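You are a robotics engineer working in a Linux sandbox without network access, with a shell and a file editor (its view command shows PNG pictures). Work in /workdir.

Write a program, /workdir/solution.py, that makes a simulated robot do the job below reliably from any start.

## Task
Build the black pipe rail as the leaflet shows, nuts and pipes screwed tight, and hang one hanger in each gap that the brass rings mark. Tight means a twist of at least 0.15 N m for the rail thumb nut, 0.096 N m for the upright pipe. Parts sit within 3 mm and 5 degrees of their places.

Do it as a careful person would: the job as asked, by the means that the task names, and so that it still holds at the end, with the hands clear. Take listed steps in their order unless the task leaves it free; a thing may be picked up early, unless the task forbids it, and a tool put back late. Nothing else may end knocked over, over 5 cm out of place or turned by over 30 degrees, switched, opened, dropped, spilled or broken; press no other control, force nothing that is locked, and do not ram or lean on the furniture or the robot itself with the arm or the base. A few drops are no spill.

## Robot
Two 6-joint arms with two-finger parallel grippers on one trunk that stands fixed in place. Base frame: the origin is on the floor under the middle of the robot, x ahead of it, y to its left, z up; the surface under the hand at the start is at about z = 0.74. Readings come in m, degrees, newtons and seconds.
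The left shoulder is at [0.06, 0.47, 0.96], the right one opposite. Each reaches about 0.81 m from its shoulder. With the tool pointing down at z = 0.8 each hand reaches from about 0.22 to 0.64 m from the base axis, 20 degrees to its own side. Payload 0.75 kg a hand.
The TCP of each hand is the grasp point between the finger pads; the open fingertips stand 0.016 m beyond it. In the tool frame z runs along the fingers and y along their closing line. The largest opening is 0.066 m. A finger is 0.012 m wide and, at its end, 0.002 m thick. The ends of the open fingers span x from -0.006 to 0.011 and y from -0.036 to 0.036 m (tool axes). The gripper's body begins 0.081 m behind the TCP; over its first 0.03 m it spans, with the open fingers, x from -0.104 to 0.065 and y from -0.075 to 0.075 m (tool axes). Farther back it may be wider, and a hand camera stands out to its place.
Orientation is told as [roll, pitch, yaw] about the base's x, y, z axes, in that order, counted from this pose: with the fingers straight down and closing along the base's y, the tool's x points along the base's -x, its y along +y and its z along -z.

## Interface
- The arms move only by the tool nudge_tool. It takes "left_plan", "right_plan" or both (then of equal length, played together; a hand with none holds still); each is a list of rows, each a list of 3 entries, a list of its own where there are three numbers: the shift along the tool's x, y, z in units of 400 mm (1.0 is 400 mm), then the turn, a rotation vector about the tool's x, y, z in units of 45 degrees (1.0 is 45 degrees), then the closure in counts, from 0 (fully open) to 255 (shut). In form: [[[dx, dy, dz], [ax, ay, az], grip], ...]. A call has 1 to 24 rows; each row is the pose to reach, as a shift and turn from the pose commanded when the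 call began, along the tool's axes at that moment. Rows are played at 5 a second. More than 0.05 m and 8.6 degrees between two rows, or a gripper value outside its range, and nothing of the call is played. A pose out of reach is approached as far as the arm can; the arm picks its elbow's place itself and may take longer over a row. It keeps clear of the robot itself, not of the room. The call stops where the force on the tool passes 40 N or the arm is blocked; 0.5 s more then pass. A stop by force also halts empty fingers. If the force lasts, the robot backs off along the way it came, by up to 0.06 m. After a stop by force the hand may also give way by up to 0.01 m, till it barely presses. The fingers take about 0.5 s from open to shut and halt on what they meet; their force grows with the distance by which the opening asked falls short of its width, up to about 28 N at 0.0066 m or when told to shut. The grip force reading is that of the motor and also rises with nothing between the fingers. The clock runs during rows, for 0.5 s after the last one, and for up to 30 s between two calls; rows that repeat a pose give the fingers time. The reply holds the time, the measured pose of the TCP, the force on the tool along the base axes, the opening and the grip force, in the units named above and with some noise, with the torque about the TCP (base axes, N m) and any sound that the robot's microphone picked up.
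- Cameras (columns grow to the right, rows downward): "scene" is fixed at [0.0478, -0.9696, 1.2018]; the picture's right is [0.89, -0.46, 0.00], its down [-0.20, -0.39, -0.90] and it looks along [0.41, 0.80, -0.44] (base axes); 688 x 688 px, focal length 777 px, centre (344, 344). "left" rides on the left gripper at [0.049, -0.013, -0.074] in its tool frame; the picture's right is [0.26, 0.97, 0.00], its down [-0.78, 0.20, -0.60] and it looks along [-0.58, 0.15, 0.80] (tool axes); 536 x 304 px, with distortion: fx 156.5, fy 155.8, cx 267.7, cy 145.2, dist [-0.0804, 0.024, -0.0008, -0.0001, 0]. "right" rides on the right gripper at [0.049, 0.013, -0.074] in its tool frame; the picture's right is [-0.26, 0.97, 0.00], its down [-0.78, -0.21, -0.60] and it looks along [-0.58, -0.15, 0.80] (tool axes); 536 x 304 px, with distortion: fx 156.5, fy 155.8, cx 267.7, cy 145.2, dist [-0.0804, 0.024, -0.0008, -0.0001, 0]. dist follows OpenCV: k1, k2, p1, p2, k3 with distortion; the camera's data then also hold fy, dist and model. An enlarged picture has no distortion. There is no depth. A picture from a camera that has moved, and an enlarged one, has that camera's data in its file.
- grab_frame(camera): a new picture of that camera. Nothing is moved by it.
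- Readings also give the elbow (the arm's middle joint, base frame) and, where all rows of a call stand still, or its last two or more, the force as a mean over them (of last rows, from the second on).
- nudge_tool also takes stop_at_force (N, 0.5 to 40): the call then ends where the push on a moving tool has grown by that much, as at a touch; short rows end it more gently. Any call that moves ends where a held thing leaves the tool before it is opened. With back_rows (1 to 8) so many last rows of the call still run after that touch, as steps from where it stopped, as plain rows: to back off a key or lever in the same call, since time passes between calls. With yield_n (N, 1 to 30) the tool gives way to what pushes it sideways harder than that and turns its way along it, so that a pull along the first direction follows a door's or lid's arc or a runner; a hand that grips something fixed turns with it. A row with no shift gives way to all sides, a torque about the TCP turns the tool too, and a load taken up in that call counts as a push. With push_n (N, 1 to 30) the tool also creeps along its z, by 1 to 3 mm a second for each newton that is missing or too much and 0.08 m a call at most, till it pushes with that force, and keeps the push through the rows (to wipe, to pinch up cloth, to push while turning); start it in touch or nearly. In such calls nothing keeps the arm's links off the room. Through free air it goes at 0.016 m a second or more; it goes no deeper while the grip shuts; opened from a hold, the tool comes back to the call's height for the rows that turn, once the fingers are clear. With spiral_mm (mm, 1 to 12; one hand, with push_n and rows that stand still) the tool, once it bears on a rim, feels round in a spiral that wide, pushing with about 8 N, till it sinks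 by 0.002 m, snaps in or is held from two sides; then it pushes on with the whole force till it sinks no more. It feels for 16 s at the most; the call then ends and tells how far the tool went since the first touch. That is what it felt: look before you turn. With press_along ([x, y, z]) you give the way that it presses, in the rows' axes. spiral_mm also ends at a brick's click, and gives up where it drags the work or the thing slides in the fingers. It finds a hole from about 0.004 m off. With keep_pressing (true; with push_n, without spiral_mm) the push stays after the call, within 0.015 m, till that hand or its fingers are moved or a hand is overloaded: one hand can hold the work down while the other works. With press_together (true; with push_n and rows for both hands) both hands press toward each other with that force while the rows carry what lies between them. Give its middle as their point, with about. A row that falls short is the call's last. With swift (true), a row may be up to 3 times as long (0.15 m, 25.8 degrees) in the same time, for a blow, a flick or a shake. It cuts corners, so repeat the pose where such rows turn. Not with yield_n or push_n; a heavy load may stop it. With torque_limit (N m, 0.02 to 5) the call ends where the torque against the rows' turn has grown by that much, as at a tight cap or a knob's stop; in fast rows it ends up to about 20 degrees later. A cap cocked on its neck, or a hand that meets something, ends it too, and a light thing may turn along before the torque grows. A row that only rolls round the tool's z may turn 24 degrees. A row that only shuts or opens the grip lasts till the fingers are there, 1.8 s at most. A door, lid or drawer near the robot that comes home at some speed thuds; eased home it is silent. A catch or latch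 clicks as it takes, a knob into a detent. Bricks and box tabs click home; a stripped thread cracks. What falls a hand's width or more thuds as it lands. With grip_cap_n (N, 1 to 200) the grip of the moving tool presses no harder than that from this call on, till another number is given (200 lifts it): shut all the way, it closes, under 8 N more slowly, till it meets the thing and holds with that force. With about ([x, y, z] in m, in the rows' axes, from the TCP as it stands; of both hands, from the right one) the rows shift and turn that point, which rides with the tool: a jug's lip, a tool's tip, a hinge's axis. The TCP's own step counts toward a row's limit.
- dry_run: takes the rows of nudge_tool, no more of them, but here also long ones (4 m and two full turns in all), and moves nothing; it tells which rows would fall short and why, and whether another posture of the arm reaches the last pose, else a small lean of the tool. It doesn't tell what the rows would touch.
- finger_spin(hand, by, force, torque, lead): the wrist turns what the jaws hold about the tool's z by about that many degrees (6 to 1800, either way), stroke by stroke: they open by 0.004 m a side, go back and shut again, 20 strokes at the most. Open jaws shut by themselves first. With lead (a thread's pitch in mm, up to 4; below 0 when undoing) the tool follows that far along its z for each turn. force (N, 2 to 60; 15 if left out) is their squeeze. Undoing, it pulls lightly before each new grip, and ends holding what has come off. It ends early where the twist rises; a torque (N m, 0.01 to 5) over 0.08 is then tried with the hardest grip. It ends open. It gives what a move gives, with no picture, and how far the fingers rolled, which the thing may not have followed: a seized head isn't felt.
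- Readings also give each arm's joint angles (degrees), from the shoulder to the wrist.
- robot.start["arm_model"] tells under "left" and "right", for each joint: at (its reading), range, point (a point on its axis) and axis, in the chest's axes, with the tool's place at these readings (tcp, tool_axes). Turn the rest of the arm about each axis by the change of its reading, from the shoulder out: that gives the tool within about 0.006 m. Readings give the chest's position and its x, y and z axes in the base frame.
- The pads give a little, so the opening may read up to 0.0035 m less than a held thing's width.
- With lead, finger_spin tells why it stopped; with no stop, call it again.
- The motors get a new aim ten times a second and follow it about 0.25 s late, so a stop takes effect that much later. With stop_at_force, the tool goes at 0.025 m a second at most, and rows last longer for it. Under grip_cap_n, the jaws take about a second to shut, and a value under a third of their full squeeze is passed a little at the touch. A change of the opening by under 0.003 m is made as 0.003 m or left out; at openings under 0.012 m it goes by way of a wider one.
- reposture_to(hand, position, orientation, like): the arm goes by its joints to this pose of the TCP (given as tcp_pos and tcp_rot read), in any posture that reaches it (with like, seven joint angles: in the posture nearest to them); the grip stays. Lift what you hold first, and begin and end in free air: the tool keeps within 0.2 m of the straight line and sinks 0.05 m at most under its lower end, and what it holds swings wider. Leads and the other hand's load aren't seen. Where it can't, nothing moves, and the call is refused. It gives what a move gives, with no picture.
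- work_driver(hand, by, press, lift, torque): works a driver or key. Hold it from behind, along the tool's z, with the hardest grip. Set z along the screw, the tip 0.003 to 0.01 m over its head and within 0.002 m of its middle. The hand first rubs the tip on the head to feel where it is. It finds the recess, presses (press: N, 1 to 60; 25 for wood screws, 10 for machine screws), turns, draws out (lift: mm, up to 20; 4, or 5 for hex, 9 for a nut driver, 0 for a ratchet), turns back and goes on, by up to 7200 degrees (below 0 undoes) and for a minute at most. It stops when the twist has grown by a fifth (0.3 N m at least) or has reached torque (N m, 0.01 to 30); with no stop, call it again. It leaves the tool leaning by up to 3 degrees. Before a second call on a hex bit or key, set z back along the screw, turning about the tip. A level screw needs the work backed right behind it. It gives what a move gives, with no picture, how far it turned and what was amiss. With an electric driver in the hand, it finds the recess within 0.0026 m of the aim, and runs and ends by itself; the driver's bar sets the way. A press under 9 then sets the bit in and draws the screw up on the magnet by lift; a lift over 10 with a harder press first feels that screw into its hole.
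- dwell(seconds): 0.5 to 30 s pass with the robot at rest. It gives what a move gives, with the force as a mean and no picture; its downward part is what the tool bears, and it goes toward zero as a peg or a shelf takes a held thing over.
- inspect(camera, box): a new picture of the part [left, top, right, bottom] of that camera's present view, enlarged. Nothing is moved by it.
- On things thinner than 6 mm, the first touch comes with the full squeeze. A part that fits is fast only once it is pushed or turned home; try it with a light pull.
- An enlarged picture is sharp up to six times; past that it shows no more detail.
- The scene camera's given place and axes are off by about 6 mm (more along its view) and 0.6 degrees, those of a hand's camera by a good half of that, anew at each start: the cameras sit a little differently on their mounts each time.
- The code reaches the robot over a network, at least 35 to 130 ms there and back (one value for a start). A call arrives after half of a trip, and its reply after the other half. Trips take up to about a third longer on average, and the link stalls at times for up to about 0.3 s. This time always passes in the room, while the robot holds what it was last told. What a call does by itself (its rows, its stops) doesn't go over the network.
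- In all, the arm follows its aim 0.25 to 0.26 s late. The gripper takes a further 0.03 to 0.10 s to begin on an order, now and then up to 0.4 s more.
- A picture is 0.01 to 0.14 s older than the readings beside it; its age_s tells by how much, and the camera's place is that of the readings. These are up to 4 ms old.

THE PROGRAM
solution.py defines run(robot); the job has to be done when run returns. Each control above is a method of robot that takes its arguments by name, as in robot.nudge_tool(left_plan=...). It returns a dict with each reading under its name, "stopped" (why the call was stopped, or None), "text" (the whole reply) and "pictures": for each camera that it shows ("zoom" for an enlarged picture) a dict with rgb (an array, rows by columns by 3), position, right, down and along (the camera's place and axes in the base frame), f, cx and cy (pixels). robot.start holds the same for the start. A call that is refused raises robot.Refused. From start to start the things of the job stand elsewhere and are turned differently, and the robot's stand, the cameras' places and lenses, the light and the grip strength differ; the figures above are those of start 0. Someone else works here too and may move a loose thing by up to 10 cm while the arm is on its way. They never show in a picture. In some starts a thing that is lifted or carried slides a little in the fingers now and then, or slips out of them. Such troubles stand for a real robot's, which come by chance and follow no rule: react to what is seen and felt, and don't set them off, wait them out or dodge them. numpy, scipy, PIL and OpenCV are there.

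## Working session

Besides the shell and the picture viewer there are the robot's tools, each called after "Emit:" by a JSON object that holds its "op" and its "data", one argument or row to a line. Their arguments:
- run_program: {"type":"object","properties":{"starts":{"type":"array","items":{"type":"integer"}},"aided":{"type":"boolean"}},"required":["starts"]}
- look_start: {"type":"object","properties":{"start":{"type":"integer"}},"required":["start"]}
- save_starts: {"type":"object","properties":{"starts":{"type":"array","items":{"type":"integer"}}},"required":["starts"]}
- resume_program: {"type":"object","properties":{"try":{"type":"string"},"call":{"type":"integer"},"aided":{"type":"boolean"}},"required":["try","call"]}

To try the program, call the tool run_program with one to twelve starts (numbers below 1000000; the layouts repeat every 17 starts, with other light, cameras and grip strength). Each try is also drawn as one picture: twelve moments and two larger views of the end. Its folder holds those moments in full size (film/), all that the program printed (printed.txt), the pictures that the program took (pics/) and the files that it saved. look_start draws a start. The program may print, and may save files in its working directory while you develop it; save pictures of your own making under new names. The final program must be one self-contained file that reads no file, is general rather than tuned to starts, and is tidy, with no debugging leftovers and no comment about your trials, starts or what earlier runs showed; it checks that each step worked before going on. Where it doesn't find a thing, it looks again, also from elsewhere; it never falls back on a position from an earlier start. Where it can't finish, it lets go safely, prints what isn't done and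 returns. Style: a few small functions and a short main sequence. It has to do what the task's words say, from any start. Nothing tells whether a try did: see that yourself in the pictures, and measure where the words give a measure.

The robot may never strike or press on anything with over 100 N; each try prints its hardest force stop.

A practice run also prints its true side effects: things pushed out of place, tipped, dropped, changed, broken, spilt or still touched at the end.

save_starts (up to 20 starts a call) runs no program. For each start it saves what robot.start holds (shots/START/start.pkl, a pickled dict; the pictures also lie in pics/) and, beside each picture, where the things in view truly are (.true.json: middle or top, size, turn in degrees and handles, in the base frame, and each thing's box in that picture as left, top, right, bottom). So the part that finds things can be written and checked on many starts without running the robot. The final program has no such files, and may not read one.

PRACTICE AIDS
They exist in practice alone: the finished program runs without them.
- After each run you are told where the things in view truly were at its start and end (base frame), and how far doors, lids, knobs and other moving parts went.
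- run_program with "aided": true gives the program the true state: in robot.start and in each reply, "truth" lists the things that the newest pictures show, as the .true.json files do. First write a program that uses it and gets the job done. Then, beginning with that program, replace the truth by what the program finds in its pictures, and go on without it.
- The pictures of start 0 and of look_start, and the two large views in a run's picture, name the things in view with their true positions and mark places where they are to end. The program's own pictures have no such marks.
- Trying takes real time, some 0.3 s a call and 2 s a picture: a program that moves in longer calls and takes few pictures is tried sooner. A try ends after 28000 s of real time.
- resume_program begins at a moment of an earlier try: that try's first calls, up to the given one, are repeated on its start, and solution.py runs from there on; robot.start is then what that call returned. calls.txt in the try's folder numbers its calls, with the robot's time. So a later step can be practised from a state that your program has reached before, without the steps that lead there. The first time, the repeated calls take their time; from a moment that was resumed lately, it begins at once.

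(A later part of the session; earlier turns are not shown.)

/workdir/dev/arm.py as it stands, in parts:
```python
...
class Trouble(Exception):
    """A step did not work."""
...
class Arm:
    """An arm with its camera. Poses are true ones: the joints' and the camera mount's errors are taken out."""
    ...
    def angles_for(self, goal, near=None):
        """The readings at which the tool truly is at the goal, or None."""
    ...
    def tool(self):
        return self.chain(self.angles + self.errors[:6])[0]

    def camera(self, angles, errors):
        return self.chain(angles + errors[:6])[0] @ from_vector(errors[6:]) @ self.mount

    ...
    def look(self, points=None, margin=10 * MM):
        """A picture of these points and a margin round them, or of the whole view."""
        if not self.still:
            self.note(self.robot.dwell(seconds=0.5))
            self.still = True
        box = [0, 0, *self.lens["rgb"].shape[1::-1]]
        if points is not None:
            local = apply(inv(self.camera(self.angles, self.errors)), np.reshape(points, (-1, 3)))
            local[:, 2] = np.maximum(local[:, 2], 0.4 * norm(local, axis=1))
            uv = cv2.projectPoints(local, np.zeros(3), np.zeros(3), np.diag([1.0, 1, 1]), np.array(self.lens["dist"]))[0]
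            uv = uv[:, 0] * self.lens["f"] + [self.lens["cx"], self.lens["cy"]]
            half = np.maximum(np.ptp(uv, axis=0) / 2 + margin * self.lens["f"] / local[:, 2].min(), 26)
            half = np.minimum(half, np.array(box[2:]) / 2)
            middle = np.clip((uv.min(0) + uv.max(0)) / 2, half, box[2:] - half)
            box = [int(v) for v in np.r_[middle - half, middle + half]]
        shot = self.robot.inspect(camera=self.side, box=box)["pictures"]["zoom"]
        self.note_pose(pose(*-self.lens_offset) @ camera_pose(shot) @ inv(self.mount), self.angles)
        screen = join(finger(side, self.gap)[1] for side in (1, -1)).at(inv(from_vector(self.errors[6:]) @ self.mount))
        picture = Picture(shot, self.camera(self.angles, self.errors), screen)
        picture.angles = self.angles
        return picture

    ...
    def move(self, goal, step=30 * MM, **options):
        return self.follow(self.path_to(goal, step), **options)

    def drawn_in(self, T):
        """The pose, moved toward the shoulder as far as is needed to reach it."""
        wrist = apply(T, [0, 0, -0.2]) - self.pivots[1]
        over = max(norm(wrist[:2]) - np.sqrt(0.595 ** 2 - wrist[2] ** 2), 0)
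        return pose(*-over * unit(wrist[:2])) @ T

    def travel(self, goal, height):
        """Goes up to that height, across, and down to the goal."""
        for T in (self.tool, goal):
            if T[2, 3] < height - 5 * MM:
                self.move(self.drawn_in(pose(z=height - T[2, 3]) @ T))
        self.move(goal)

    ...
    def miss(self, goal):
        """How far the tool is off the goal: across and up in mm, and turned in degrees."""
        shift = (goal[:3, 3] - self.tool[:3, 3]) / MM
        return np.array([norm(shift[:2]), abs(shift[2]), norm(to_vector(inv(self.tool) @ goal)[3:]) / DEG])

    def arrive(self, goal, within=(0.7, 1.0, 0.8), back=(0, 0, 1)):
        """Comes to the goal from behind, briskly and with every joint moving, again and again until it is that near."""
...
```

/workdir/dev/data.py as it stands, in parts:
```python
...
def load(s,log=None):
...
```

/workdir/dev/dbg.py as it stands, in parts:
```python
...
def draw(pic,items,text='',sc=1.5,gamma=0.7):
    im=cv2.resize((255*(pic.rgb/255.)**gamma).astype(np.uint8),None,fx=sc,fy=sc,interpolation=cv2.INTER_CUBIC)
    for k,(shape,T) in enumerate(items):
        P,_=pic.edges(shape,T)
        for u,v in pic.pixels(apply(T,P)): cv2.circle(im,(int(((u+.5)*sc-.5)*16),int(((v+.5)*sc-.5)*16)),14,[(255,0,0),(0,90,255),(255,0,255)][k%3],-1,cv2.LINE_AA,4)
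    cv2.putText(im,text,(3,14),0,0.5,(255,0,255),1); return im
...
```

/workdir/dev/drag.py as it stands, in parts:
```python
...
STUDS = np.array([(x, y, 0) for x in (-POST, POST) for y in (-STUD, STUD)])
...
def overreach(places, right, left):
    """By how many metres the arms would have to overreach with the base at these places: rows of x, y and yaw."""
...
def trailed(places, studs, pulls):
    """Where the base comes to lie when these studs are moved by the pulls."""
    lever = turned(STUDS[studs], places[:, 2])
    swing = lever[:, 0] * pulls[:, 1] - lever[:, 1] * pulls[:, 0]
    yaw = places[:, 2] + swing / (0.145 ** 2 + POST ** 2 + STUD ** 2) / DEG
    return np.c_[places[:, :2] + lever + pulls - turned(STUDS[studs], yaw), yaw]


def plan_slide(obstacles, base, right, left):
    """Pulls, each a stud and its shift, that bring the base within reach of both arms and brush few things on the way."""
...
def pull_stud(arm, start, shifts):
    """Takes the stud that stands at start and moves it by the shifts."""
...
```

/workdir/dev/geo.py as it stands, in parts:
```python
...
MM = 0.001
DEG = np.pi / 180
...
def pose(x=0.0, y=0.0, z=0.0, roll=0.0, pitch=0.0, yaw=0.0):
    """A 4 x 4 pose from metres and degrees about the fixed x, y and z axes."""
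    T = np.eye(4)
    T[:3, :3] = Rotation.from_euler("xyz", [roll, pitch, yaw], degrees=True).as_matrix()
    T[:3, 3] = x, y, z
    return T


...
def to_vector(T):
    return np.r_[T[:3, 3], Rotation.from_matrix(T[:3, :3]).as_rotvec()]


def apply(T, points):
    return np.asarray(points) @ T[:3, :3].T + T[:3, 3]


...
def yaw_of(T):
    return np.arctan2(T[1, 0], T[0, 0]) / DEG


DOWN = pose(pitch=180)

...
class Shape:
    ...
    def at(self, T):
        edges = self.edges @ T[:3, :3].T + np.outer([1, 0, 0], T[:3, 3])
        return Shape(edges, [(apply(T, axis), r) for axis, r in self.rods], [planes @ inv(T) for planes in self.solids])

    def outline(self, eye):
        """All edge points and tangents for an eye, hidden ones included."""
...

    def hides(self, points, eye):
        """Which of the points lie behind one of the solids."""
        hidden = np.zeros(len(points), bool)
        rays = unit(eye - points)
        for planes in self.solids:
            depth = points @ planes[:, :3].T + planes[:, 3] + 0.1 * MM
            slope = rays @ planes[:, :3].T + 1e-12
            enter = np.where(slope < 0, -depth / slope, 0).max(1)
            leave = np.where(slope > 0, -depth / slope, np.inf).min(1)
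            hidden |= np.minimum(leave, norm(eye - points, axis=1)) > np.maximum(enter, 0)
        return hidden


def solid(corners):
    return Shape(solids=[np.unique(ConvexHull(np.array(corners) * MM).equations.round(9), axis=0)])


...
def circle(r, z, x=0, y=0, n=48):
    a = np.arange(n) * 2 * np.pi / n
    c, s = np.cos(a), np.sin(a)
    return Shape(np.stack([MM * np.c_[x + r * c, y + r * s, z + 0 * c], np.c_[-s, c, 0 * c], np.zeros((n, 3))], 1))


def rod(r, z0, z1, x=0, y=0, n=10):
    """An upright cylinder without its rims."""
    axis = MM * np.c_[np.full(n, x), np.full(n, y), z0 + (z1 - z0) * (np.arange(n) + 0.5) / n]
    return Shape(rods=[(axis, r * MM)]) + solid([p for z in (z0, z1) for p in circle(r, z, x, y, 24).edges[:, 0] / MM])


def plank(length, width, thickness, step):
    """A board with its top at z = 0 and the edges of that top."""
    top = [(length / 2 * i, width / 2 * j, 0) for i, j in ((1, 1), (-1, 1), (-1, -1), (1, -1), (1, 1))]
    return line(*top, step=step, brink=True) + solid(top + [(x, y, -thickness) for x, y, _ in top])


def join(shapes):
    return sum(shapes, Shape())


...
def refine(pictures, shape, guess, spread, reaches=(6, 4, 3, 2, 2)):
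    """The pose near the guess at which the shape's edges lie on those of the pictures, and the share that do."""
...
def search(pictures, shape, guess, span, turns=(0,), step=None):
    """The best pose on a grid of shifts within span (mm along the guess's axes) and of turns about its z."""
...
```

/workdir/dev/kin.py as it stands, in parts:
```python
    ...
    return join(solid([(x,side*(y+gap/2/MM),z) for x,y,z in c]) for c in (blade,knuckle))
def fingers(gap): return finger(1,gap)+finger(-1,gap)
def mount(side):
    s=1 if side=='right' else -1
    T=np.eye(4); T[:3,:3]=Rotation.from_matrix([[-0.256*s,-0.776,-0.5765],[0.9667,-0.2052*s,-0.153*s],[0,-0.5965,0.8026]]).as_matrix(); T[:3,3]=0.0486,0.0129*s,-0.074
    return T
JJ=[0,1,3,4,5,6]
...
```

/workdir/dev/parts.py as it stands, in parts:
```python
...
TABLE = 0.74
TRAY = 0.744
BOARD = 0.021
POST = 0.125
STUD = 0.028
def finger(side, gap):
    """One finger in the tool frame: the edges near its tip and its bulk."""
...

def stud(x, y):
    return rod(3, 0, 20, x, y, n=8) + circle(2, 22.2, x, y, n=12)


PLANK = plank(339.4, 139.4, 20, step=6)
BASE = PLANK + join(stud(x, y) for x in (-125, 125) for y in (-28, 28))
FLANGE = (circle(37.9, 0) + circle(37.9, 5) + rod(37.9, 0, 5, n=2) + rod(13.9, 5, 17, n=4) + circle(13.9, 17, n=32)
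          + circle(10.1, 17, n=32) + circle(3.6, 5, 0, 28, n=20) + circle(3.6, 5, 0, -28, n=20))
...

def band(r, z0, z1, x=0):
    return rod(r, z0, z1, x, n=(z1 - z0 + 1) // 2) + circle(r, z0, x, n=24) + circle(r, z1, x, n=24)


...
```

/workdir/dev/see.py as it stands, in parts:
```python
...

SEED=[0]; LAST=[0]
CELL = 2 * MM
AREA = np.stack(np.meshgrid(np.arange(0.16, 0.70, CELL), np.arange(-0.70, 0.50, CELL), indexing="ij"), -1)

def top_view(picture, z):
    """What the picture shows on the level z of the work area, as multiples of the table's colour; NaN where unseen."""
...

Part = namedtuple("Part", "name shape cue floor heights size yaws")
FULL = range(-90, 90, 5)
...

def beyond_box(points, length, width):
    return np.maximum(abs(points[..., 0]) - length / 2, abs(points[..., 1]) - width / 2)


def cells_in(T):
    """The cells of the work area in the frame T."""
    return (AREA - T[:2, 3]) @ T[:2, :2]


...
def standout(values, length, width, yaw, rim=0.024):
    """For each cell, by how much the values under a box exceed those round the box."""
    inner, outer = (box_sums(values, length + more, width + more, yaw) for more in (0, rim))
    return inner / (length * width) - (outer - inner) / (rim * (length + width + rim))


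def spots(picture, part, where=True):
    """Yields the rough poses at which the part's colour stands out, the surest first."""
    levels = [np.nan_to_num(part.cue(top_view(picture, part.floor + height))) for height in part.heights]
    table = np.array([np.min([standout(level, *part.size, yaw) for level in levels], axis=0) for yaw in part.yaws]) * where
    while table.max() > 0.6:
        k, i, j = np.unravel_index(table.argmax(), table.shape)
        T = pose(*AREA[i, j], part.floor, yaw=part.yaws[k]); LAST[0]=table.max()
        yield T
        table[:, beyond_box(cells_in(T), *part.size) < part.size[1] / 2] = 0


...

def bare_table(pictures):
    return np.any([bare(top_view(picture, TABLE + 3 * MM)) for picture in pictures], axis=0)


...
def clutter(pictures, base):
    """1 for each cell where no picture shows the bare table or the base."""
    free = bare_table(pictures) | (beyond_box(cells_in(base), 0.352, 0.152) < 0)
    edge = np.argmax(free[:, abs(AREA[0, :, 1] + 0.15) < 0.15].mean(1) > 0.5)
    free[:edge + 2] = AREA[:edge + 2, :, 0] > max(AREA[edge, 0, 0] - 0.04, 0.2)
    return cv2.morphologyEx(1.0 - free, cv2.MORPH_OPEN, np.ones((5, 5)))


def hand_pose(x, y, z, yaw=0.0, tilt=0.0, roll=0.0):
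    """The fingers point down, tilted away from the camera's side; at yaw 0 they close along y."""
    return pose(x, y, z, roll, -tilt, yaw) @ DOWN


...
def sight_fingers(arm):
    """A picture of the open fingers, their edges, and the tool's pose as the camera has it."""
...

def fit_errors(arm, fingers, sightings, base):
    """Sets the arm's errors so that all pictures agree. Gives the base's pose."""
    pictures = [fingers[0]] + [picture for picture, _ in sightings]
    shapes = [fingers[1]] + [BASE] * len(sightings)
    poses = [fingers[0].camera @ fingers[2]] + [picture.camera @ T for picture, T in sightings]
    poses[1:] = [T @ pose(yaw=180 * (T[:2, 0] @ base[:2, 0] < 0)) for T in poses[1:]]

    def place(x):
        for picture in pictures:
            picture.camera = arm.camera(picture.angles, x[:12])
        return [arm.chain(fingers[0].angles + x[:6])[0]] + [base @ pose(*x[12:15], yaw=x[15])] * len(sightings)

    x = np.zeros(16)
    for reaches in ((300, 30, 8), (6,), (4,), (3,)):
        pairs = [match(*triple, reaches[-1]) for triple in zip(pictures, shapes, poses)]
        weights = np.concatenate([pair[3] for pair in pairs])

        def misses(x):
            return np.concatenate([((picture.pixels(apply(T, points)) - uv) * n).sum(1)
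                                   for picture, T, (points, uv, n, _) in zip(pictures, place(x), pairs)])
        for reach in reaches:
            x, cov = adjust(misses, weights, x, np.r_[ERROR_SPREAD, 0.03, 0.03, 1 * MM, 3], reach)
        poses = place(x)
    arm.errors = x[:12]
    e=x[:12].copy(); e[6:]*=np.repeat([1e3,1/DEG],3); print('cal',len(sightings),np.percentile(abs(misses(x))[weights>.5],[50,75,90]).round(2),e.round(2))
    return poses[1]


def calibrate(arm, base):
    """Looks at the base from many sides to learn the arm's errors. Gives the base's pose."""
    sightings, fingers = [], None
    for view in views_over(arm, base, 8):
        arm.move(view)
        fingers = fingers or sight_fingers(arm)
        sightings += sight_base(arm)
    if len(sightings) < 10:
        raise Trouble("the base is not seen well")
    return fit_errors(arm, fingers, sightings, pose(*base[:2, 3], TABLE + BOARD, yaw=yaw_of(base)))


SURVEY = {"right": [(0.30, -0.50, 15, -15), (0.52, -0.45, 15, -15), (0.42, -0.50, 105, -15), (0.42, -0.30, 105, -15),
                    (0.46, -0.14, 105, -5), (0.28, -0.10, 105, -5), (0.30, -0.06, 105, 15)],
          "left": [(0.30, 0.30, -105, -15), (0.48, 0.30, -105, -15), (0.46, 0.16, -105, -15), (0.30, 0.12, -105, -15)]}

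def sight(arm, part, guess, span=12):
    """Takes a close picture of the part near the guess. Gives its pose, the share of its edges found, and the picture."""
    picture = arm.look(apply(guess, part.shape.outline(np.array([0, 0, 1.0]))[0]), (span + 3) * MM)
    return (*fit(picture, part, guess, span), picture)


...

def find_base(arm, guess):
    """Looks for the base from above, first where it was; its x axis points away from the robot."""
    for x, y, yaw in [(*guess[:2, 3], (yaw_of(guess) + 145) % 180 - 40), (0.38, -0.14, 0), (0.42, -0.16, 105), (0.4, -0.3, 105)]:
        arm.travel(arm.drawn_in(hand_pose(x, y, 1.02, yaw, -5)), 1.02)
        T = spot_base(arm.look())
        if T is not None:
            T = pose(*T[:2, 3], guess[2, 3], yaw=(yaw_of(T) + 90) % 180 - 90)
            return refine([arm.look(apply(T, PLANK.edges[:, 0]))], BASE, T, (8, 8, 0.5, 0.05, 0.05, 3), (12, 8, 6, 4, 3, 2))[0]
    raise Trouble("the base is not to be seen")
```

View /workdir/tmp/a.png

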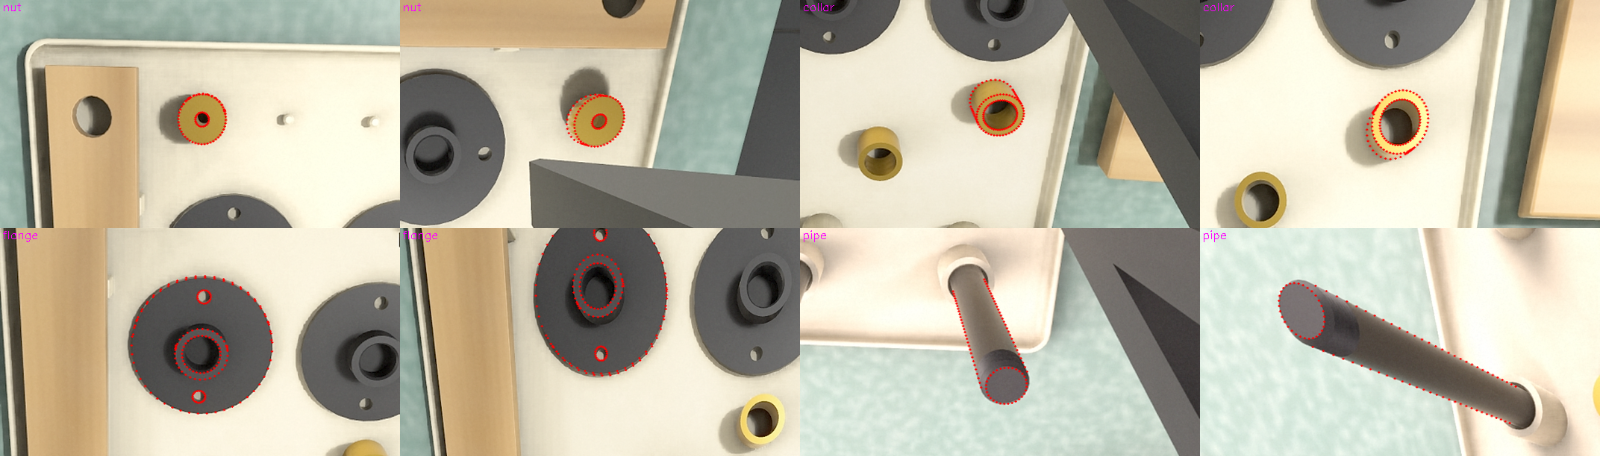

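```bash
cd /workdir/dev; python - <<'E'
s=open('parts.py').read()
a=s.index('FLANGE = '); b=s.index('def band')
s=s[:a]+'''FLANGE = (circle(38, 0) + circle(38, 5) + rod(38, 0, 5, n=2) + rod(13.9, 5, 17, n=4) + circle(13.9, 17, n=32)
          + circle(10.15, 17, n=32) + circle(3.55, 5, 0, 28, n=20) + circle(3.55, 5, 0, -28, n=20))
NUT = circle(11.6, 21) + circle(3.3, 21, n=24) + rod(11.6, 10, 21, n=5) + circle(11.6, 10, n=32) + rod(7.9, 0, 10, n=4)
COLLAR = circle(12.85, 20) + circle(9.2, 20) + rod(12.85, 0, 20) + circle(12.85, 0, n=32)
PIPE = rod(8.4, 28, 148, n=30) + circle(6.9, 150, n=32)
BRACE = (plank(295.7, 44, 10, step=5) + circle(9.6, 0, 125) + circle(9.6, 0, -125)).at(pose(z=10 * MM))
PALM = solid([(x, y, z) for x in (-104, 65) for y in (-75, 75) for z in (-81, -300)])
CAMERA = solid([(x, y, z) for x in (25, 75) for y in (-38, 38) for z in (-62, -100)])


'''+s[b:]
s=s.replace('''def stud(x, y):''','''def fingers(gap):
    return finger(1, gap)[1] + finger(-1, gap)[1]


def stud(x, y):''')
open('parts.py','w').write(s)
s=open('arm.py').read()
s=s.replace("join(finger(side, self.gap)[1] for side in (1, -1)).at(","fingers(self.gap).at(")
open('arm.py','w').write(s)
s=open('geo.py').read()
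s=s.replace('''    def hides(self''','''    def points(self):
        """Points all over the shape."""
        return self.outline(np.array([1.0, 1.0, 9.0]))[0]

    def distance(self, points):
        """How near the nearest of the points comes to the solids."""
        return min((points @ planes[:, :3].T + planes[:, 3]).max(1).min() for planes in self.solids)

    def hides(self''')
open('geo.py','w').write(s)
s=open('see.py').read()
a=s.index('Part = namedtuple'); b=s.index('def beyond_box')
s=s[:a]+'''Look = namedtuple("Look", "shape cue floor heights size yaws turns")
ANY_WAY = range(-90, 90, 5)
LOOKS = {"base": Look(PLANK, oak, TABLE + BOARD, [0], (0.34, 0.14), ANY_WAY, [0]),
         "brace": Look(BRACE, oak, TRAY + 0.014, [0.01], (0.296, 0.044), ANY_WAY, [-2, 0, 2]),
         "flange": Look(FLANGE, black, TRAY, [0.005], (0.066, 0.066), [0], ANY_WAY),
         "pipe": Look(PIPE, black, TRAY, [0.035, 0.09, 0.145], (0.014, 0.014), [0], [0]),
         "collar": Look(COLLAR, brass, TRAY, [0.013], (0.02, 0.02), [0], [0]),
         "nut": Look(NUT, brass, TRAY, [0.013], (0.02, 0.02), [0], [0])}


'''+s[b:]
a=s.index('def spots('); b=s.index('def bare_table')
s=s[:a]+'''def spots(picture, look, where=True):
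    """Yields the rough poses at which a part's colour stands out, the surest first."""
    levels = [np.nan_to_num(look.cue(top_view(picture, look.floor + height))) for height in look.heights]
    table = np.array([np.min([standout(level, *look.size, yaw) for level in levels], axis=0) for yaw in look.yaws]) * where
    while table.max() > 0.6:
        k, i, j = np.unravel_index(table.argmax(), table.shape)
        T = pose(*AREA[i, j], look.floor, yaw=look.yaws[k])
        yield T
        table[:, beyond_box(cells_in(T), *look.size) < look.size[1] / 2] = 0


def spot_base(picture):
    """The base as one picture shows it, or None."""
    for T in spots(picture, LOOKS["base"]):
        T, share = refine([picture], PLANK, T, (15, 15, 15, 3, 3, 3), (12, 8, 6, 4, 3, 2))
        if share > 0.75:
            return T
    return None


'''+s[b:]
a=s.index('def sight(arm'); b=s.index('def find_base')
s=s[:a]+'''def sight(arm, shape, guess, span=12, turns=(0,), spread=(5, 5, 5, 3, 3, 4), points=None):
    """Takes a close picture of the shape, within span mm of the guess. Gives its pose and the share of its edges found."""
    picture = arm.look(apply(guess, shape.points() if points is None else points), (span + 3) * MM)
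    guess = search([picture], shape, guess, (span, span, 0), turns)
    T, share = refine([picture], shape, guess, spread, (10, 6, 4, 3, 2, 2))
    SEEN(arm,picture,shape,T,share)
    return T, share


def survey(arm, base):
    """Looks at all that the arm can reach. Gives the pictures and the loose parts, each as its name and pose."""
    pictures, things = [], []
    posts = np.minimum(*[norm(cells_in(base) - (x, 0), axis=-1) for x in (POST, -POST)])
    for x, y, yaw, tilt in SURVEY[arm.side]:
        arm.travel(hand_pose(x, y, 1.02, yaw, tilt), 1.02)
        pictures.append(arm.look())
        near = (norm(AREA - pictures[-1].camera[:2, 3], axis=-1) < 0.25) & (AREA[..., 0] > 0.2) & (posts > 0.046)
        for name, look in list(LOOKS.items())[1:]:
            for guess in spots(pictures[-1], look, near):
                aboard = beyond_box(apply(inv(base), guess[:3, 3]), 0.34, 0.14) < 0
                known = any(norm(T[:2, 3] - guess[:2, 3]) < 0.018 for _, T in things)
                if known or aboard and look.cue is not brass:
                    continue
                guess[2, 3] = base[2, 3] if aboard else guess[2, 3]
                T, share = sight(arm, look.shape, guess, turns=look.turns)
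                if share > 0.62 and abs(T[2, 3] - guess[2, 3]) < (0.005 if name == "pipe" else 0.012):
                    things.append((name, T))
    print('survey',' '.join('%s(%d,%d,%d)'%(n[0],*T[:3,3]*1e3) for n,T in things))
    return pictures, things


'''+s[b:]
s=s.replace("SEED=[0]; LAST=[0]\n","SEED=[0]\ndef SEEN(arm,*a): getattr(arm.robot,'seen',lambda *a:0)(*a)\n")
s=s.replace("sightings, fingers = [], None","sightings, tips = [], None").replace("fingers = fingers or sight_fingers(arm)","tips = tips or sight_fingers(arm)").replace("return fit_errors(arm, fingers,","return fit_errors(arm, tips,")
s=s.replace("def fit_errors(arm, fingers,","def fit_errors(arm, tips,").replace("fingers[0]","tips[0]").replace("fingers[1]","tips[1]").replace("fingers[2]","tips[2]")
open('see.py','w').write(s)
E
cat > rec.py <<'E'
"""dev helper: wraps the robot, keeps a log of calls in log.pkl, fit pictures in fits/, and job states for resuming"""
import pickle, os, cv2, numpy as np
from dbg import draw
class Rec:
    def __init__(s,robot):
        s._r=robot; s.log=[]; s.start=robot.start; s.Refused=robot.Refused; s.tag=None; s.n=0; s.t=0; s.note=''
        s._add('start',{},robot.start); os.makedirs('fits',exist_ok=True); s.fits=open('fits.txt','w')
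    def _add(s,name,kw,r):
        e={k:v for k,v in r.items() if k not in('pictures','truth')}
        if s.tag is not None or name=='start': e['pictures']={c:dict(p) for c,p in r.get('pictures',{}).items()}
        s.log.append((name,kw,e,s.tag)); s.t=r.get('time',s.t)
        odd=[l for l in r.get('text','').split('\n') if l and not l.startswith(("left","right","chest","time"))]
        if name!='inspect' and name!='start' and odd: print('  !',s.n,odd)
    def seen(s,picture,shape,T,share):
        im=draw(picture,[(shape,T)],'%d %.2f'%(s.n,share),sc=1); cv2.imwrite('fits/%d.jpg'%s.n,im[...,::-1])
        print(s.n,len(shape.edges),(T[:3,3]*1e3).round(1),'%.2f'%share,file=s.fits,flush=True)
    def __getattr__(s,name):
        if name.startswith('_'): raise AttributeError(name)
        f=getattr(s._r,name)
        def g(**kw):
            r=f(**kw); s.n+=1; s._add(name,kw,r); return r
        return g
    def save(s): pickle.dump(s.log,open('log.pkl','wb'))
    def __reduce__(s): return (int,(s.n,))
def keep(job,label):
    r=job.right.robot; pickle.dump(job,open(f'state_{label}.pkl','wb')); print(f'== {label}: call {r.n} t={r.t:.0f}',flush=True)
def restore(robot,run,label):
    job=pickle.load(open(f'/workdir/runs/{run}/state_{label}.pkl','rb')); robot.n=job.right.robot
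    job.right.robot=job.left.robot=robot; return job
E
cat > task.py <<'E'
from drag import *

# ---------------------------------------------------------------- taking and placing

SAFE = 0.97
PLATFORM = np.array([(0.19, y, z) for y in np.arange(-0.7, 0.7, 0.01) for z in (0.78, 0.83)])
Grip = namedtuple("Grip", "height width opening yaws")
ROUND = range(0, 360, 15)
GRIPS = {"nut": Grip(14, 23, 36, ROUND), "collar": Grip(11, 25.5, 38, ROUND), "flange": Grip(7, 27.5, 44, (90, 270)),
         "pipe": Grip(120, 16.5, 36, ROUND), "brace": Grip(1, 44, 60, (0, 180))}


def pinch(height, yaw, x=-2.5):
    """The tool's pose in a part's frame with the fingertips at this height, in mm."""
    return pose(z=height * MM, yaw=yaw) @ DOWN @ pose(x * MM, 0, -16 * MM)


def level(T):
    return pose(*T[:3, 3], yaw=yaw_of(T))


def above(T, mm):
    return pose(z=mm * MM) @ T


class Job:
    """The two arms and what is known of the work: the base's pose, what is built on it, and the loose parts."""

    def __init__(self, robot):
        self.right, self.left = Arm(robot, "right"), Arm(robot, "left")
        self.base, self.built, self.things = None, BASE, []

    def obstacles(self, but=None):
        loose = [apply(T, LOOKS[name].shape.points()) for name, T in self.things if T is not but]
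        return np.concatenate(loose + [apply(self.base, self.built.points()), PLATFORM])

    def post(self, end):
        return self.base @ pose(end * POST, 0, SEAT)


def clearance(tool, gap, points):
    return (fingers(gap) + PALM + CAMERA).distance(apply(inv(tool), points))


def best_of(arm, tools, gap, points):
    """The index of the tool's pose that is within reach, clear of the points, and turns the wrist least."""
    def merit(tool):
        angles = arm.angles_for(tool)
        if angles is None or arm.angles_for(above(tool, 40)) is None:
            return -np.inf
        return min(clearance(tool, gap, points), 0.012) - 2e-5 * abs(angles[5])
    return int(np.argmax([merit(tool) for tool in tools]))


def in_hand(arm, name, held):
    """Where the part truly sits in the hand."""
    if abs(arm.gap / MM - GRIPS[name].width) > 3:
        raise Trouble(f"the {name} is not in the hand")
    T, share = sight(arm, LOOKS[name].shape, arm.tool @ held, 4, spread=(2, 2, 1, 2, 2, 2))
    print('  inhand',name,(to_vector(inv(arm.tool @ held)@T)*np.repeat([1e3,1/DEG],3)).round(1),'%.2f'%share,arm.gap)
    return inv(arm.tool) @ T


def take(job, name, T):
    """Picks up the part that was seen at T. Gives its pose in the hand."""
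    arm, grip, look = job.right, GRIPS[name], LOOKS[name]
    points = job.obstacles(but=T)
    job.things = [thing for thing in job.things if thing[1] is not T]
    pinches = [pinch(grip.height, yaw) for yaw in grip.yaws]
    hand = pinches[best_of(arm, [level(T) @ hand for hand in pinches], grip.opening * MM, points)]
    arm.grip(grip.opening * MM)
    arm.travel(above(level(T) @ hand, 45), SAFE)
    T, share = sight(arm, look.shape, T, turns=(-4, 0, 4) if name == "flange" else (0,), spread=(5, 5, 3, 2, 2, 4))
    if share < 0.55:
        raise Trouble(f"the {name} is no longer where it was")
    arm.arrive(above(level(T) @ hand, 25 * (name == "pipe")), (1, 1, 1))
    if name == "pipe":
        arm.step((0, 0, -25 * MM), rows=2)
    arm.grip(0)
    held = inv(arm.tool) @ T
    print('take',name,(T[:3,3]*1e3).round(1),'%.2f'%share,'miss',arm.miss(level(T)@hand),'clear %.3f'%clearance(arm.tool,grip.opening*MM,points))
    arm.move(above(arm.tool, 40), 10 * MM)
    return in_hand(arm, name, held)


def lower(arm, way, stride=3):
    """Goes down by that many mm, or until the hand meets something. Gives how many it fell short."""
    goal = arm.tool[2, 3] / MM - way
    for _ in range(int(2 * way / stride) + 3):
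        z = arm.tool[2, 3] / MM
        step = min(stride, z - goal + 1)
        arm.step((0, 0, -step * MM))
        left = arm.tool[2, 3] / MM - goal
        if left < 0.3 or z - goal - left < 0.3 * step:
            break
    return left


def let_go(arm, name):
    arm.grip(GRIPS[name].opening * MM)
    arm.move(arm.drawn_in(above(arm.tool, 45)), 15 * MM)


def park(job, name, T, spot):
    """Sets a part that lies in the base's way down on the base."""
    arm, held = job.right, take(job, name, T)
    places = [job.base @ pose(*spot, SEAT, yaw=yaw) for yaw in ROUND]
    place = places[best_of(arm, [T @ inv(held) for T in places], 0.04, job.obstacles())]
    arm.travel(above(place, 8) @ inv(held), SAFE)
    print('park',lower(arm, (arm.tool @ held)[2, 3] / MM - place[2, 3] / MM + 2))
    job.things.append((name, arm.tool @ held))
    let_go(arm, name)


def swept(base, plan):
    """The base's poses along the plan."""
    places = [np.array([[*base[:2, 3], yaw_of(base)]])]
    for pull in plan:
        places.append(trailed(places[-1], pull[:1].astype(int), pull[None, 1:]))
    return [pose(x, y, base[2, 3], yaw=yaw) for x, y, yaw in np.concatenate(places)]


def aboard(base, T, margin=0.0):
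    return beyond_box(apply(inv(base), T[:3, 3]), 0.34, 0.14) < margin


def slide_base(job):
    """Pulls the base by its studs until both arms reach it; small parts in its way ride on it."""
    arm, spots = job.right, [(x, y) for y in (-0.03, 0.03) for x in (0, -0.05, 0.05)]
    pictures, job.things = survey(arm, job.base)
    obstacles = clutter(pictures, job.base)
    for name, T in job.things:
        if LOOKS[name].cue is brass and T[2, 3] < job.base[2, 3] - 0.01:
            obstacles[norm(cells_in(T), axis=-1) < 0.018] *= 0.1
    for _ in range(16):
        plan = plan_slide(obstacles, job.base, arm, job.left)
        if overreach(np.array([[*job.base[:2, 3], yaw_of(job.base)]]), arm, job.left)[0] < 0.008 or not len(plan):
            return
        run = plan[np.cumsum(plan[:, 0] != plan[0, 0]) == 0][:6]
        path = swept(job.base, run)
        print('plan',''.join(str(int(m[0])) for m in plan),'from',job.base[:2,3].round(3),round(yaw_of(job.base)),'next',path[-1][:2,3].round(3),round(yaw_of(path[-1])))
        for name, T in list(job.things):
            if LOOKS[name].cue is brass and not aboard(job.base, T) and any(aboard(base, T, 0.025) for base in path):
                park(job, name, T, spots.pop(0))
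        pull_stud(arm, apply(job.base, STUDS[int(run[0, 0])]), run[:, 1:])
        before, job.base = job.base, find_base(arm, path[-1])
        job.things = [(name, job.base @ inv(before) @ T if aboard(before, T) else T) for name, T in job.things]
        obstacles[beyond_box(cells_in(job.base), 0.34, 0.14) < 0] = 0
E
python - <<'E'
s=open('/workdir/dev/parts.py').read()
s=s.replace('POST = 0.125','SEAT = 0.0012\nPOST = 0.125')
open('/workdir/dev/parts.py','w').write(s)
s=open('/workdir/dev/see.py').read()
a=s.index('def find_base')
s=s[:a]+'''def find_base(arm, guess):
    """Looks for the base from above, first where it was. Of its two like poses, gives the one nearer to the guess."""
    for x, y, yaw in [(*guess[:2, 3], (yaw_of(guess) + 145) % 180 - 40), (0.38, -0.14, 0), (0.42, -0.16, 105), (0.4, -0.3, 105)]:
        arm.travel(arm.drawn_in(hand_pose(x, y, 1.02, yaw, -5)), 1.02)
        T = spot_base(arm.look())
        if T is not None:
            T = pose(*T[:2, 3], guess[2, 3], yaw=yaw_of(T) + 180 * (T[:2, 0] @ guess[:2, 0] < 0))
            return level(refine([arm.look(apply(T, PLANK.points()))], BASE, T, (8, 8, 0.5, 0.05, 0.05, 3), (12, 8, 6, 4, 3, 2))[0])
    raise Trouble("the base is not to be seen")
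'''
open('/workdir/dev/see.py','w').write(s)
s=open('/workdir/dev/task.py').read()
a=s.index('def level('); b=s.index('class Job')
piece=s[a:b]; s=s[:a]+s[b:]
open('/workdir/dev/task.py','w').write(s)
s=open('/workdir/dev/geo.py').read()
s=s.replace('DOWN = pose(pitch=180)',piece+'DOWN = pose(pitch=180)')
open('/workdir/dev/geo.py','w').write(s)
E
cat > ../solution.py <<'E'
import sys; sys.path.insert(0,'/workdir/dev')
from exp import wrap
from rec import keep, restore
from task import *
@wrap
def run(robot):
    job=Job(robot); a=job.right
    job.left.move(hand_pose(.3,.3,1.05))
    job.base=calibrate(a,find_base(a,pose(.42,-.15,TABLE+BOARD,yaw=90)))
    keep(job,'cal')
    slide_base(job)
    print(job.base[:2,3].round(3),round(yaw_of(job.base)))
    keep(job,'slid')
E
python -c "import task"
```

```text
(no output)
```

Emit:
{"op": "run_program", "data": {
  "starts": [119,121,123]
}}

```text
start 119: the program ran to its end; ended at 257 s after 205 calls; force stops 0; side effects: none; picture: runs/021_start119/film.png
truly, at the start (base frame, m): oak base middle [0.408, -0.157, 0.761], turned -91.0 degrees; pipe flange middle [0.372, -0.4, 0.752], turned -90.0 degrees; brass collar middle [0.436, -0.395, 0.754], turned 93.0 degrees; pipe flange middle [0.372, -0.492, 0.752], turned -90.0 degrees; brass collar middle [0.47, -0.459, 0.754], turned -47.0 degrees; oak brace middle [0.42, -0.564, 0.763], turned 0.0 degrees; top rail middle [0.38, 0.282, 0.763], turned 164.0 degrees; small hanger middle [0.298, 0.15, 0.796], turned -4.0 degrees; small hanger middle [0.332, 0.148, 0.796], turned -4.0 degrees; small hanger middle [0.366, 0.146, 0.796], turned -4.0 degrees; small hanger middle [0.4, 0.143, 0.796], turned -4.0 degrees; small hanger middle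 [0.434, 0.141, 0.796], turned -4.0 degrees; small hanger middle [0.468, 0.138, 0.796], turned -4.0 degrees; rail thumb nut middle [0.295, -0.381, 0.754], turned -90.0 degrees; rail thumb nut middle [0.275, -0.273, 0.75], turned 144.0 degrees; upright pipe middle [0.535, -0.4, 0.819], turned -90.0 degrees
truly, at the end (base frame, m): oak base middle [0.381, -0.169, 0.761], turned -168.0 degrees; pipe flange middle [0.372, -0.4, 0.752], turned -90.0 degrees; brass collar middle [0.436, -0.395, 0.754], turned 93.0 degrees; pipe flange middle [0.372, -0.492, 0.752], turned -90.0 degrees; brass collar middle [0.47, -0.459, 0.754], turned -47.0 degrees; oak brace middle [0.42, -0.564, 0.763], turned 0.0 degrees; top rail middle [0.38, 0.282, 0.763], turned 164.0 degrees; small hanger middle [0.298, 0.15, 0.796], turned -4.0 degrees; small hanger middle [0.332, 0.148, 0.796], turned -4.0 degrees; small hanger middle [0.366, 0.146, 0.796], turned -4.0 degrees; small hanger middle [0.4, 0.143, 0.796], turned -4.0 degrees; small hanger middle [0.434, 0.141, 0.796], turned -4.0 degrees; small hanger middle [0.468, 0.138, 0.796], turned -4.0 degrees; rail thumb nut middle [0.295, -0.381, 0.754], turned -90.0 degrees; rail thumb nut middle [0.274, -0.276, 0.75], turned 154.0 degrees; upright pipe middle [0.535, -0.4, 0.819], turned -90.0 degrees
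cal 14 [0.17 0.33 0.55] [-0.43 -0.04  0.14  0.03  0.49 -1.36  0.14 -2.95  2.56 -0.14  0.03  0.1 ]
== cal: call 45 t=46
survey b(416,-566,757) f(369,-494,743) f(369,-402,744) c(467,-461,742) c(433,-397,743) n(292,-511,742) p(533,-492,745) p(534,-404,744) n(292,-383,743) n(267,-328,740)
plan 333333330000000000022222222 from [ 0.41 -0.16] 89 next [ 0.46 -0.15] 70
stop None [15.57  4.43  1.35] [-11.2, -6.9, 2.2] 21.90411444617647
plan 33333000000000002222221 from [ 0.45 -0.16] 74 next [ 0.5  -0.15] 59
stop None [14.59  3.39  1.24] [-10.9, -5.6, 1.2] 34.1456200437188
plan 0000000000003333333 from [ 0.49 -0.16] 62 next [ 0.44 -0.14] 43
stop None [3.23 3.56 1.16] [8.0, 3.5, -8.4] 0.0
plan 1111133333333 from [ 0.44 -0.14] 44 next [ 0.41 -0.1 ] 28
stop None [5.57 5.26 0.84] [-2.5, -6.9, -1.7] 0.0
plan 33333333 from [ 0.41 -0.11] 28 next [ 0.41 -0.16] 13
stop None [2.83 3.79 0.25] [10.2, 7.1, -5.9] 29.964132332536128
plan 333 from [ 0.41 -0.16] 14 next [ 0.38 -0.17] 13
stop None [3.44 4.23 0.16] [10.9, 7.8, -6.4] 17.887797102668564
plan 22 from [ 0.39 -0.17] 12 next [ 0.38 -0.17] 11
stop None [1.98 0.9  0.37] [13.3, 8.1, -2.7] 3.7927623970513222
[ 0.38 -0.17] 12
== slid: call 205 t=256

start 121: the program ran to its end; ended at 488 s after 366 calls; force stops 1, the hardest at 40 N; side effects: none; picture: runs/021_start121/film.png
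truly, at the start (base frame, m): oak base middle [0.492, -0.15, 0.761], turned 105.0 degrees; pipe flange middle [0.422, -0.4, 0.752], turned -90.0 degrees; brass collar middle [0.535, -0.405, 0.754], turned 138.0 degrees; pipe flange middle [0.422, -0.492, 0.752], turned -90.0 degrees; brass collar middle [0.504, -0.456, 0.754], turned 72.0 degrees; oak brace middle [0.47, -0.564, 0.763], turned 0.0 degrees; top rail middle [0.463, 0.267, 0.765], turned 2.0 degrees; small hanger middle [0.342, 0.145, 0.796], turned 2.0 degrees; small hanger middle [0.376, 0.146, 0.796], turned 2.0 degrees; small hanger middle [0.41, 0.147, 0.796], turned 2.0 degrees; small hanger middle [0.444, 0.148, 0.796], turned 2.0 degrees; small hanger middle [0.478, 0.15, 0.796], turned 2.0 degrees; small hanger middle [0.512, 0.151, 0.796], turned 2.0 degrees; rail thumb nut middle [0.329, -0.34, 0.752], turned 81.0 degrees; rail thumb nut middle [0.345, -0.424, 0.754], turned -90.0 degrees; upright pipe middle [0.585, -0.4, 0.819], turned -90.0 degrees
truly, at the end (base frame, m): oak base middle [0.391, -0.208, 0.761], turned -156.0 degrees; pipe flange middle [0.422, -0.4, 0.752], turned -90.0 degrees; brass collar middle [0.535, -0.405, 0.754], turned 138.0 degrees; pipe flange middle [0.422, -0.492, 0.752], turned -90.0 degrees; brass collar middle [0.504, -0.456, 0.754], turned 72.0 degrees; oak brace middle [0.47, -0.564, 0.763], turned 0.0 degrees; top rail middle [0.463, 0.267, 0.765], turned 2.0 degrees; small hanger middle [0.342, 0.145, 0.796], turned 2.0 degrees; small hanger middle [0.376, 0.146, 0.796], turned 2.0 degrees; small hanger middle [0.41, 0.147, 0.796], turned 2.0 degrees; small hanger middle [0.444, 0.148, 0.796], turned 2.0 degrees; small hanger middle [0.478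, 0.15, 0.796], turned 2.0 degrees; small hanger middle [0.512, 0.151, 0.796], turned 2.0 degrees; rail thumb nut middle [0.329, -0.34, 0.752], turned 81.0 degrees; rail thumb nut middle [0.345, -0.424, 0.754], turned -90.0 degrees; upright pipe middle [0.585, -0.4, 0.819], turned -90.0 degrees
 316 ['stops so far: 1, the hardest at 40 N']
  ! 317 ['stops so far: 1, the hardest at 40 N']
plan 33333000 from [ 0.42 -0.17] -161 next [ 0.43 -0.18] -156
  ! 320 ['stops so far: 1, the hardest at 40 N']
  ! 321 ['stops so far: 1, the hardest at 40 N']
  ! 322 ['stops so far: 1, the hardest at 40 N']
  ! 323 ['stops so far: 1, the hardest at 40 N']
  ! 324 ['stops so far: 1, the hardest at 40 N']
  ! 325 ['stops so far: 1, the hardest at 40 N']
  ! 326 ['stops so far: 1, the hardest at 40 N']
stop None [0.37 1.55 0.15] [6.9, 6.9, -9.5] 0.0
  ! 327 ['stops so far: 1, the hardest at 40 N']
  ! 328 ['stops so far: 1, the hardest at 40 N']
  ! 329 ['stops so far: 1, the hardest at 40 N']
  ! 330 ['stops so far: 1, the hardest at 40 N']
  ! 331 ['stops so far: 1, the hardest at 40 N']
  ! 332 ['stops so far: 1, the hardest at 40 N']
plan 0000 from [ 0.42 -0.19] -156 next [ 0.39 -0.21] -155
  ! 335 ['stops so far: 1, the hardest at 40 N']
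  ! 336 ['stops so far: 1, the hardest at 40 N']
  ! 337 ['stops so far: 1, the hardest at 40 N']
  ! 338 ['stops so far: 1, the hardest at 40 N']
  ! 339 ['stops so far: 1, the hardest at 40 N']
  ! 340 ['stops so far: 1, the hardest at 40 N']
  ! 341 ['stops so far: 1, the hardest at 40 N']
  ! 342 ['stops so far: 1, the hardest at 40 N']
stop None [5.94 2.01 0.66] [12.4, 6.2, -4.3] 16.841123550556713
  ! 343 ['stops so far: 1, the hardest at 40 N']
  ! 344 ['stops so far: 1, the hardest at 40 N']
  ! 345 ['stops so far: 1, the hardest at 40 N']
  ! 346 ['stops so far: 1, the hardest at 40 N']
  ! 347 ['stops so far: 1, the hardest at 40 N']
  ! 348 ['stops so far: 1, the hardest at 40 N']
plan 000 from [ 0.4  -0.21] -157 next [ 0.39 -0.21] -155
  ! 351 ['stops so far: 1, the hardest at 40 N']
  ! 352 ['stops so far: 1, the hardest at 40 N']
  ! 353 ['stops so far: 1, the hardest at 40 N']
  ! 354 ['stops so far: 1, the hardest at 40 N']
  ! 355 ['stops so far: 1, the hardest at 40 N']
  ! 356 ['stops so far: 1, the hardest at 40 N']
  ! 357 ['stops so far: 1, the hardest at 40 N']
  ! 358 ['stops so far: 1, the hardest at 40 N']
stop None [3.09 2.28 0.16] [11.9, 8.8, -4.1] 10.454006853830837
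  ! 359 ['stops so far: 1, the hardest at 40 N']
  ! 360 ['stops so far: 1, the hardest at 40 N']
  ! 361 ['stops so far: 1, the hardest at 40 N']
  ! 362 ['stops so far: 1, the hardest at 40 N']
  ! 363 ['stops so far: 1, the hardest at 40 N']
  ! 364 ['stops so far: 1, the hardest at 40 N']
[ 0.39 -0.21] -156
== slid: call 366 t=487

start 123: the program ran to its end; ended at 293 s after 234 calls; force stops 0; side effects: none; picture: runs/021_start123/film.png
truly, at the start (base frame, m): oak base middle [0.476, -0.099, 0.761], turned -98.0 degrees; pipe flange middle [0.372, -0.35, 0.752], turned -90.0 degrees; brass collar middle [0.489, -0.36, 0.754], turned 63.0 degrees; pipe flange middle [0.372, -0.442, 0.752], turned -90.0 degrees; brass collar middle [0.437, -0.38, 0.754], turned -10.0 degrees; oak brace middle [0.42, -0.514, 0.763], turned 0.0 degrees; top rail middle [0.43, 0.327, 0.765], turned -2.0 degrees; small hanger middle [0.301, 0.214, 0.796], turned -2.0 degrees; small hanger middle [0.335, 0.213, 0.796], turned -2.0 degrees; small hanger middle [0.369, 0.212, 0.796], turned -2.0 degrees; small hanger middle [0.403, 0.21, 0.796], turned -2.0 degrees; small hanger middle [0.437, 0.209, 0.796], turned -2.0 degrees; small hanger middle [0.471, 0.208, 0.796], turned -2.0 degrees; rail thumb nut middle [0.295, -0.331, 0.754], turned -90.0 degrees; rail thumb nut middle [0.295, -0.374, 0.754], turned -90.0 degrees; upright pipe middle [0.535, -0.35, 0.819], turned -90.0 degrees
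truly, at the end (base frame, m): oak base middle [0.385, -0.181, 0.761], turned -164.0 degrees; pipe flange middle [0.372, -0.35, 0.752], turned -90.0 degrees; brass collar middle [0.489, -0.36, 0.754], turned 63.0 degrees; pipe flange middle [0.372, -0.442, 0.752], turned -90.0 degrees; brass collar middle [0.437, -0.38, 0.754], turned -10.0 degrees; oak brace middle [0.42, -0.514, 0.763], turned 0.0 degrees; top rail middle [0.43, 0.327, 0.765], turned -2.0 degrees; small hanger middle [0.301, 0.214, 0.796], turned -2.0 degrees; small hanger middle [0.335, 0.213, 0.796], turned -2.0 degrees; small hanger middle [0.369, 0.212, 0.796], turned -2.0 degrees; small hanger middle [0.403, 0.21, 0.796], turned -2.0 degrees; small hanger middle [0.437, 0.209, 0.796], turned -2.0 degrees; small hanger middle [0.471, 0.208, 0.796], turned -2.0 degrees; rail thumb nut middle [0.295, -0.331, 0.754], turned -90.0 degrees; rail thumb nut middle [0.295, -0.374, 0.754], turned -90.0 degrees; upright pipe middle [0.535, -0.35, 0.819], turned -90.0 degrees
cal 14 [0.21 0.39 0.95] [-0.37  0.25  0.1  -0.32  1.14 -0.56  0.19 -0.4  -1.82 -0.2   0.04  0.12]
== cal: call 44 t=43
survey b(413,-517,756) f(366,-445,741) p(529,-444,740) c(484,-363,740) c(432,-383,740) n(289,-462,741) n(290,-376,743) n(289,-246,741) f(367,-353,742) n(290,-333,743) p(532,-354,743)
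plan 1111111111133333333333333 from [ 0.47 -0.1 ] 82 next [ 0.42 -0.11] 64
take nut [ 290.5 -243.3  739.1] 0.86 miss [0.27 0.32 0.32] clear 0.017
  inhand nut [ 0.3 -0.2 -0.4 -0.1 -0.3 -0. ] 0.87 0.0228
park 9.968432881002627
stop None [3.57 4.41 0.82] [8.2, 4.4, -8.0] 0.0
plan 1111133333333333333 from [ 0.42 -0.11] 64 next [ 0.37 -0.09] 49
stop None [0.66 1.59 0.25] [5.2, 5.1, -7.4] 0.0
plan 333333333333333 from [ 0.38 -0.09] 48 next [ 0.43 -0.1 ] 31
stop None [26.24  4.45  2.31] [-14.4, -6.0, 6.5] 35.4213547172858
plan 3333333333 from [ 0.42 -0.1 ] 35 next [ 0.43 -0.15] 18
stop None [7.28 4.75 0.68] [9.7, 10.9, -7.3] 34.52668819049132
plan 33333333333 from [ 0.43 -0.15] 19 next [ 0.4  -0.15] 25
stop None [8.45 4.16 0.69] [9.8, 12.1, -6.2] 26.015586640284607
plan 33333 from [ 0.4  -0.14] 26 next [ 0.38 -0.19] 16
  ! 210 ['stopped in row 5 (right hand): the held thing left the tool; the commanded pose is now the measured one']
stop stopped in row 5 (right hand): the held thing left the tool; the commanded pose is now the measured one [2.75 5.11 0.65] [-0.1, 0.0, 0.2] 21.20943215120837
plan 3 from [ 0.39 -0.18] 17 next [ 0.38 -0.19] 16
stop None [3.53 2.04 0.72] [11.7, 9.6, -5.0] 10.033977153448358
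[ 0.38 -0.18] 16
== slid: call 234 t=292
```

```bash
cd /workdir; grep -v "stops so far" runs/021_start121/printed.txt | cut -c1-150; grep -n "stopped" runs/021_start121/printed.txt | head -3| cut -c1-250
```

```text
cal 16 [0.21 0.38 0.66] [-0.14 -0.4   0.91  0.78 -0.87  0.11  0.89  0.28  0.36 -0.02  0.04 -0.07]
== cal: call 47 t=48
survey b(467,-563,755) f(419,-491,741) f(419,-399,741) c(502,-454,740) n(342,-423,741) n(346,-491,741) p(584,-398,743) p(584,-489,743) c(532,-403,740)
plan 2222222222000000000033333333333333 from [ 0.49 -0.15] 105 next [ 0.43 -0.14] 124
  ! 124 ['stopped in row 6 (right hand): the held thing left the tool; the commanded pose is now the measured one']
stop stopped in row 6 (right hand): the held thing left the tool; the commanded pose is now the measured one [1.68 2.15 0.51] [-0.9, -2.4, 0.2] 24.704
plan 333333111111111222222222222222 from [ 0.46 -0.15] 116 next [ 0.39 -0.15] 133
stop None [12.3   4.01  1.31] [8.9, 6.7, 0.3] 0.0
plan 11111111112222222222222222 from [ 0.41 -0.16] 131 next [ 0.45 -0.13] 149
  ! 158 ['stopped in row 6 (right hand): the held thing left the tool; the commanded pose is now the measured one']
stop stopped in row 6 (right hand): the held thing left the tool; the commanded pose is now the measured one [18.78  2.58  1.06] [-3.9, -2.6, -0.4] 4.
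plan 000000000333333333333333 from [ 0.42 -0.15] 137 next [ 0.43 -0.09] 155
stop stopped in row 4 (right hand): the force on the tool passed its limit at 40 N (the readings are from after the stop); the commanded pose is now t
plan 0000002222222222222222 from [ 0.43 -0.14] 140 next [ 0.46 -0.09] 159
stop stopped in row 6 (right hand): the held thing left the tool; the commanded pose is now the measured one [3.86 3.24 0.72] [-0.2, 0.2, -0.3] 31.429
plan 000000333333333333333333333 from [ 0.45 -0.12] 147 next [ 0.44 -0.07] 165
stop None [20.91  2.88  1.65] [-5.9, -10.1, 0.3] 32.97834576329317
plan 22222222222222222 from [ 0.44 -0.07] 163 next [ 0.44 -0.13] -180
stop None [4.2  4.68 0.48] [4.9, 9.9, -7.5] 0.9705345374387317
plan 222222222222233 from [ 0.44 -0.13] 179 next [ 0.41 -0.13] -178
stop None [6.66 4.3  1.37] [7.7, 8.0, -0.8] 0.0
plan 2222222221 from [ 0.41 -0.13] -178 next [ 0.43 -0.18] -160
take nut [ 346.3 -275.7  737.9] 0.83 miss [0.28 0.64 0.19] clear 0.050
  inhand nut [-0.8 -0.8  0.8 -0.   0.  -0. ] 0.86 0.023
park 2.2549309179016745
stop None [8.54 5.26 1.54] [3.0, 7.1, -8.7] 0.0
plan 3333333331 from [ 0.43 -0.18] -161 next [ 0.42 -0.17] -164
stop None [1.01 4.   0.34] [6.5, 6.0, -8.9] 0.0
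plan 13333 from [ 0.41 -0.18] -163 next [ 0.42 -0.17] -160
stop None [7.18 3.3  1.32] [-12.2, -10.0, 3.5] 14.76016422577332
plan 33333000 from [ 0.42 -0.17] -161 next [ 0.43 -0.18] -156
stop None [0.37 1.55 0.15] [6.9, 6.9, -9.5] 0.0
plan 0000 from [ 0.42 -0.19] -156 next [ 0.39 -0.21] -155
stop None [5.94 2.01 0.66] [12.4, 6.2, -4.3] 16.841123550556713
plan 000 from [ 0.4  -0.21] -157 next [ 0.39 -0.21] -155
stop None [3.09 2.28 0.16] [11.9, 8.8, -4.1] 10.454006853830837
[ 0.39 -0.21] -156
== slid: call 366 t=487
5:  ! 124 ['stopped in row 6 (right hand): the held thing left the tool; the commanded pose is now the measured one']
6:stop stopped in row 6 (right hand): the held thing left the tool; the commanded pose is now the measured one [1.68 2.15 0.51] [-0.9, -2.4, 0.2] 24.70456461099257
10:  ! 158 ['stopped in row 6 (right hand): the held thing left the tool; the commanded pose is now the measured one']
```

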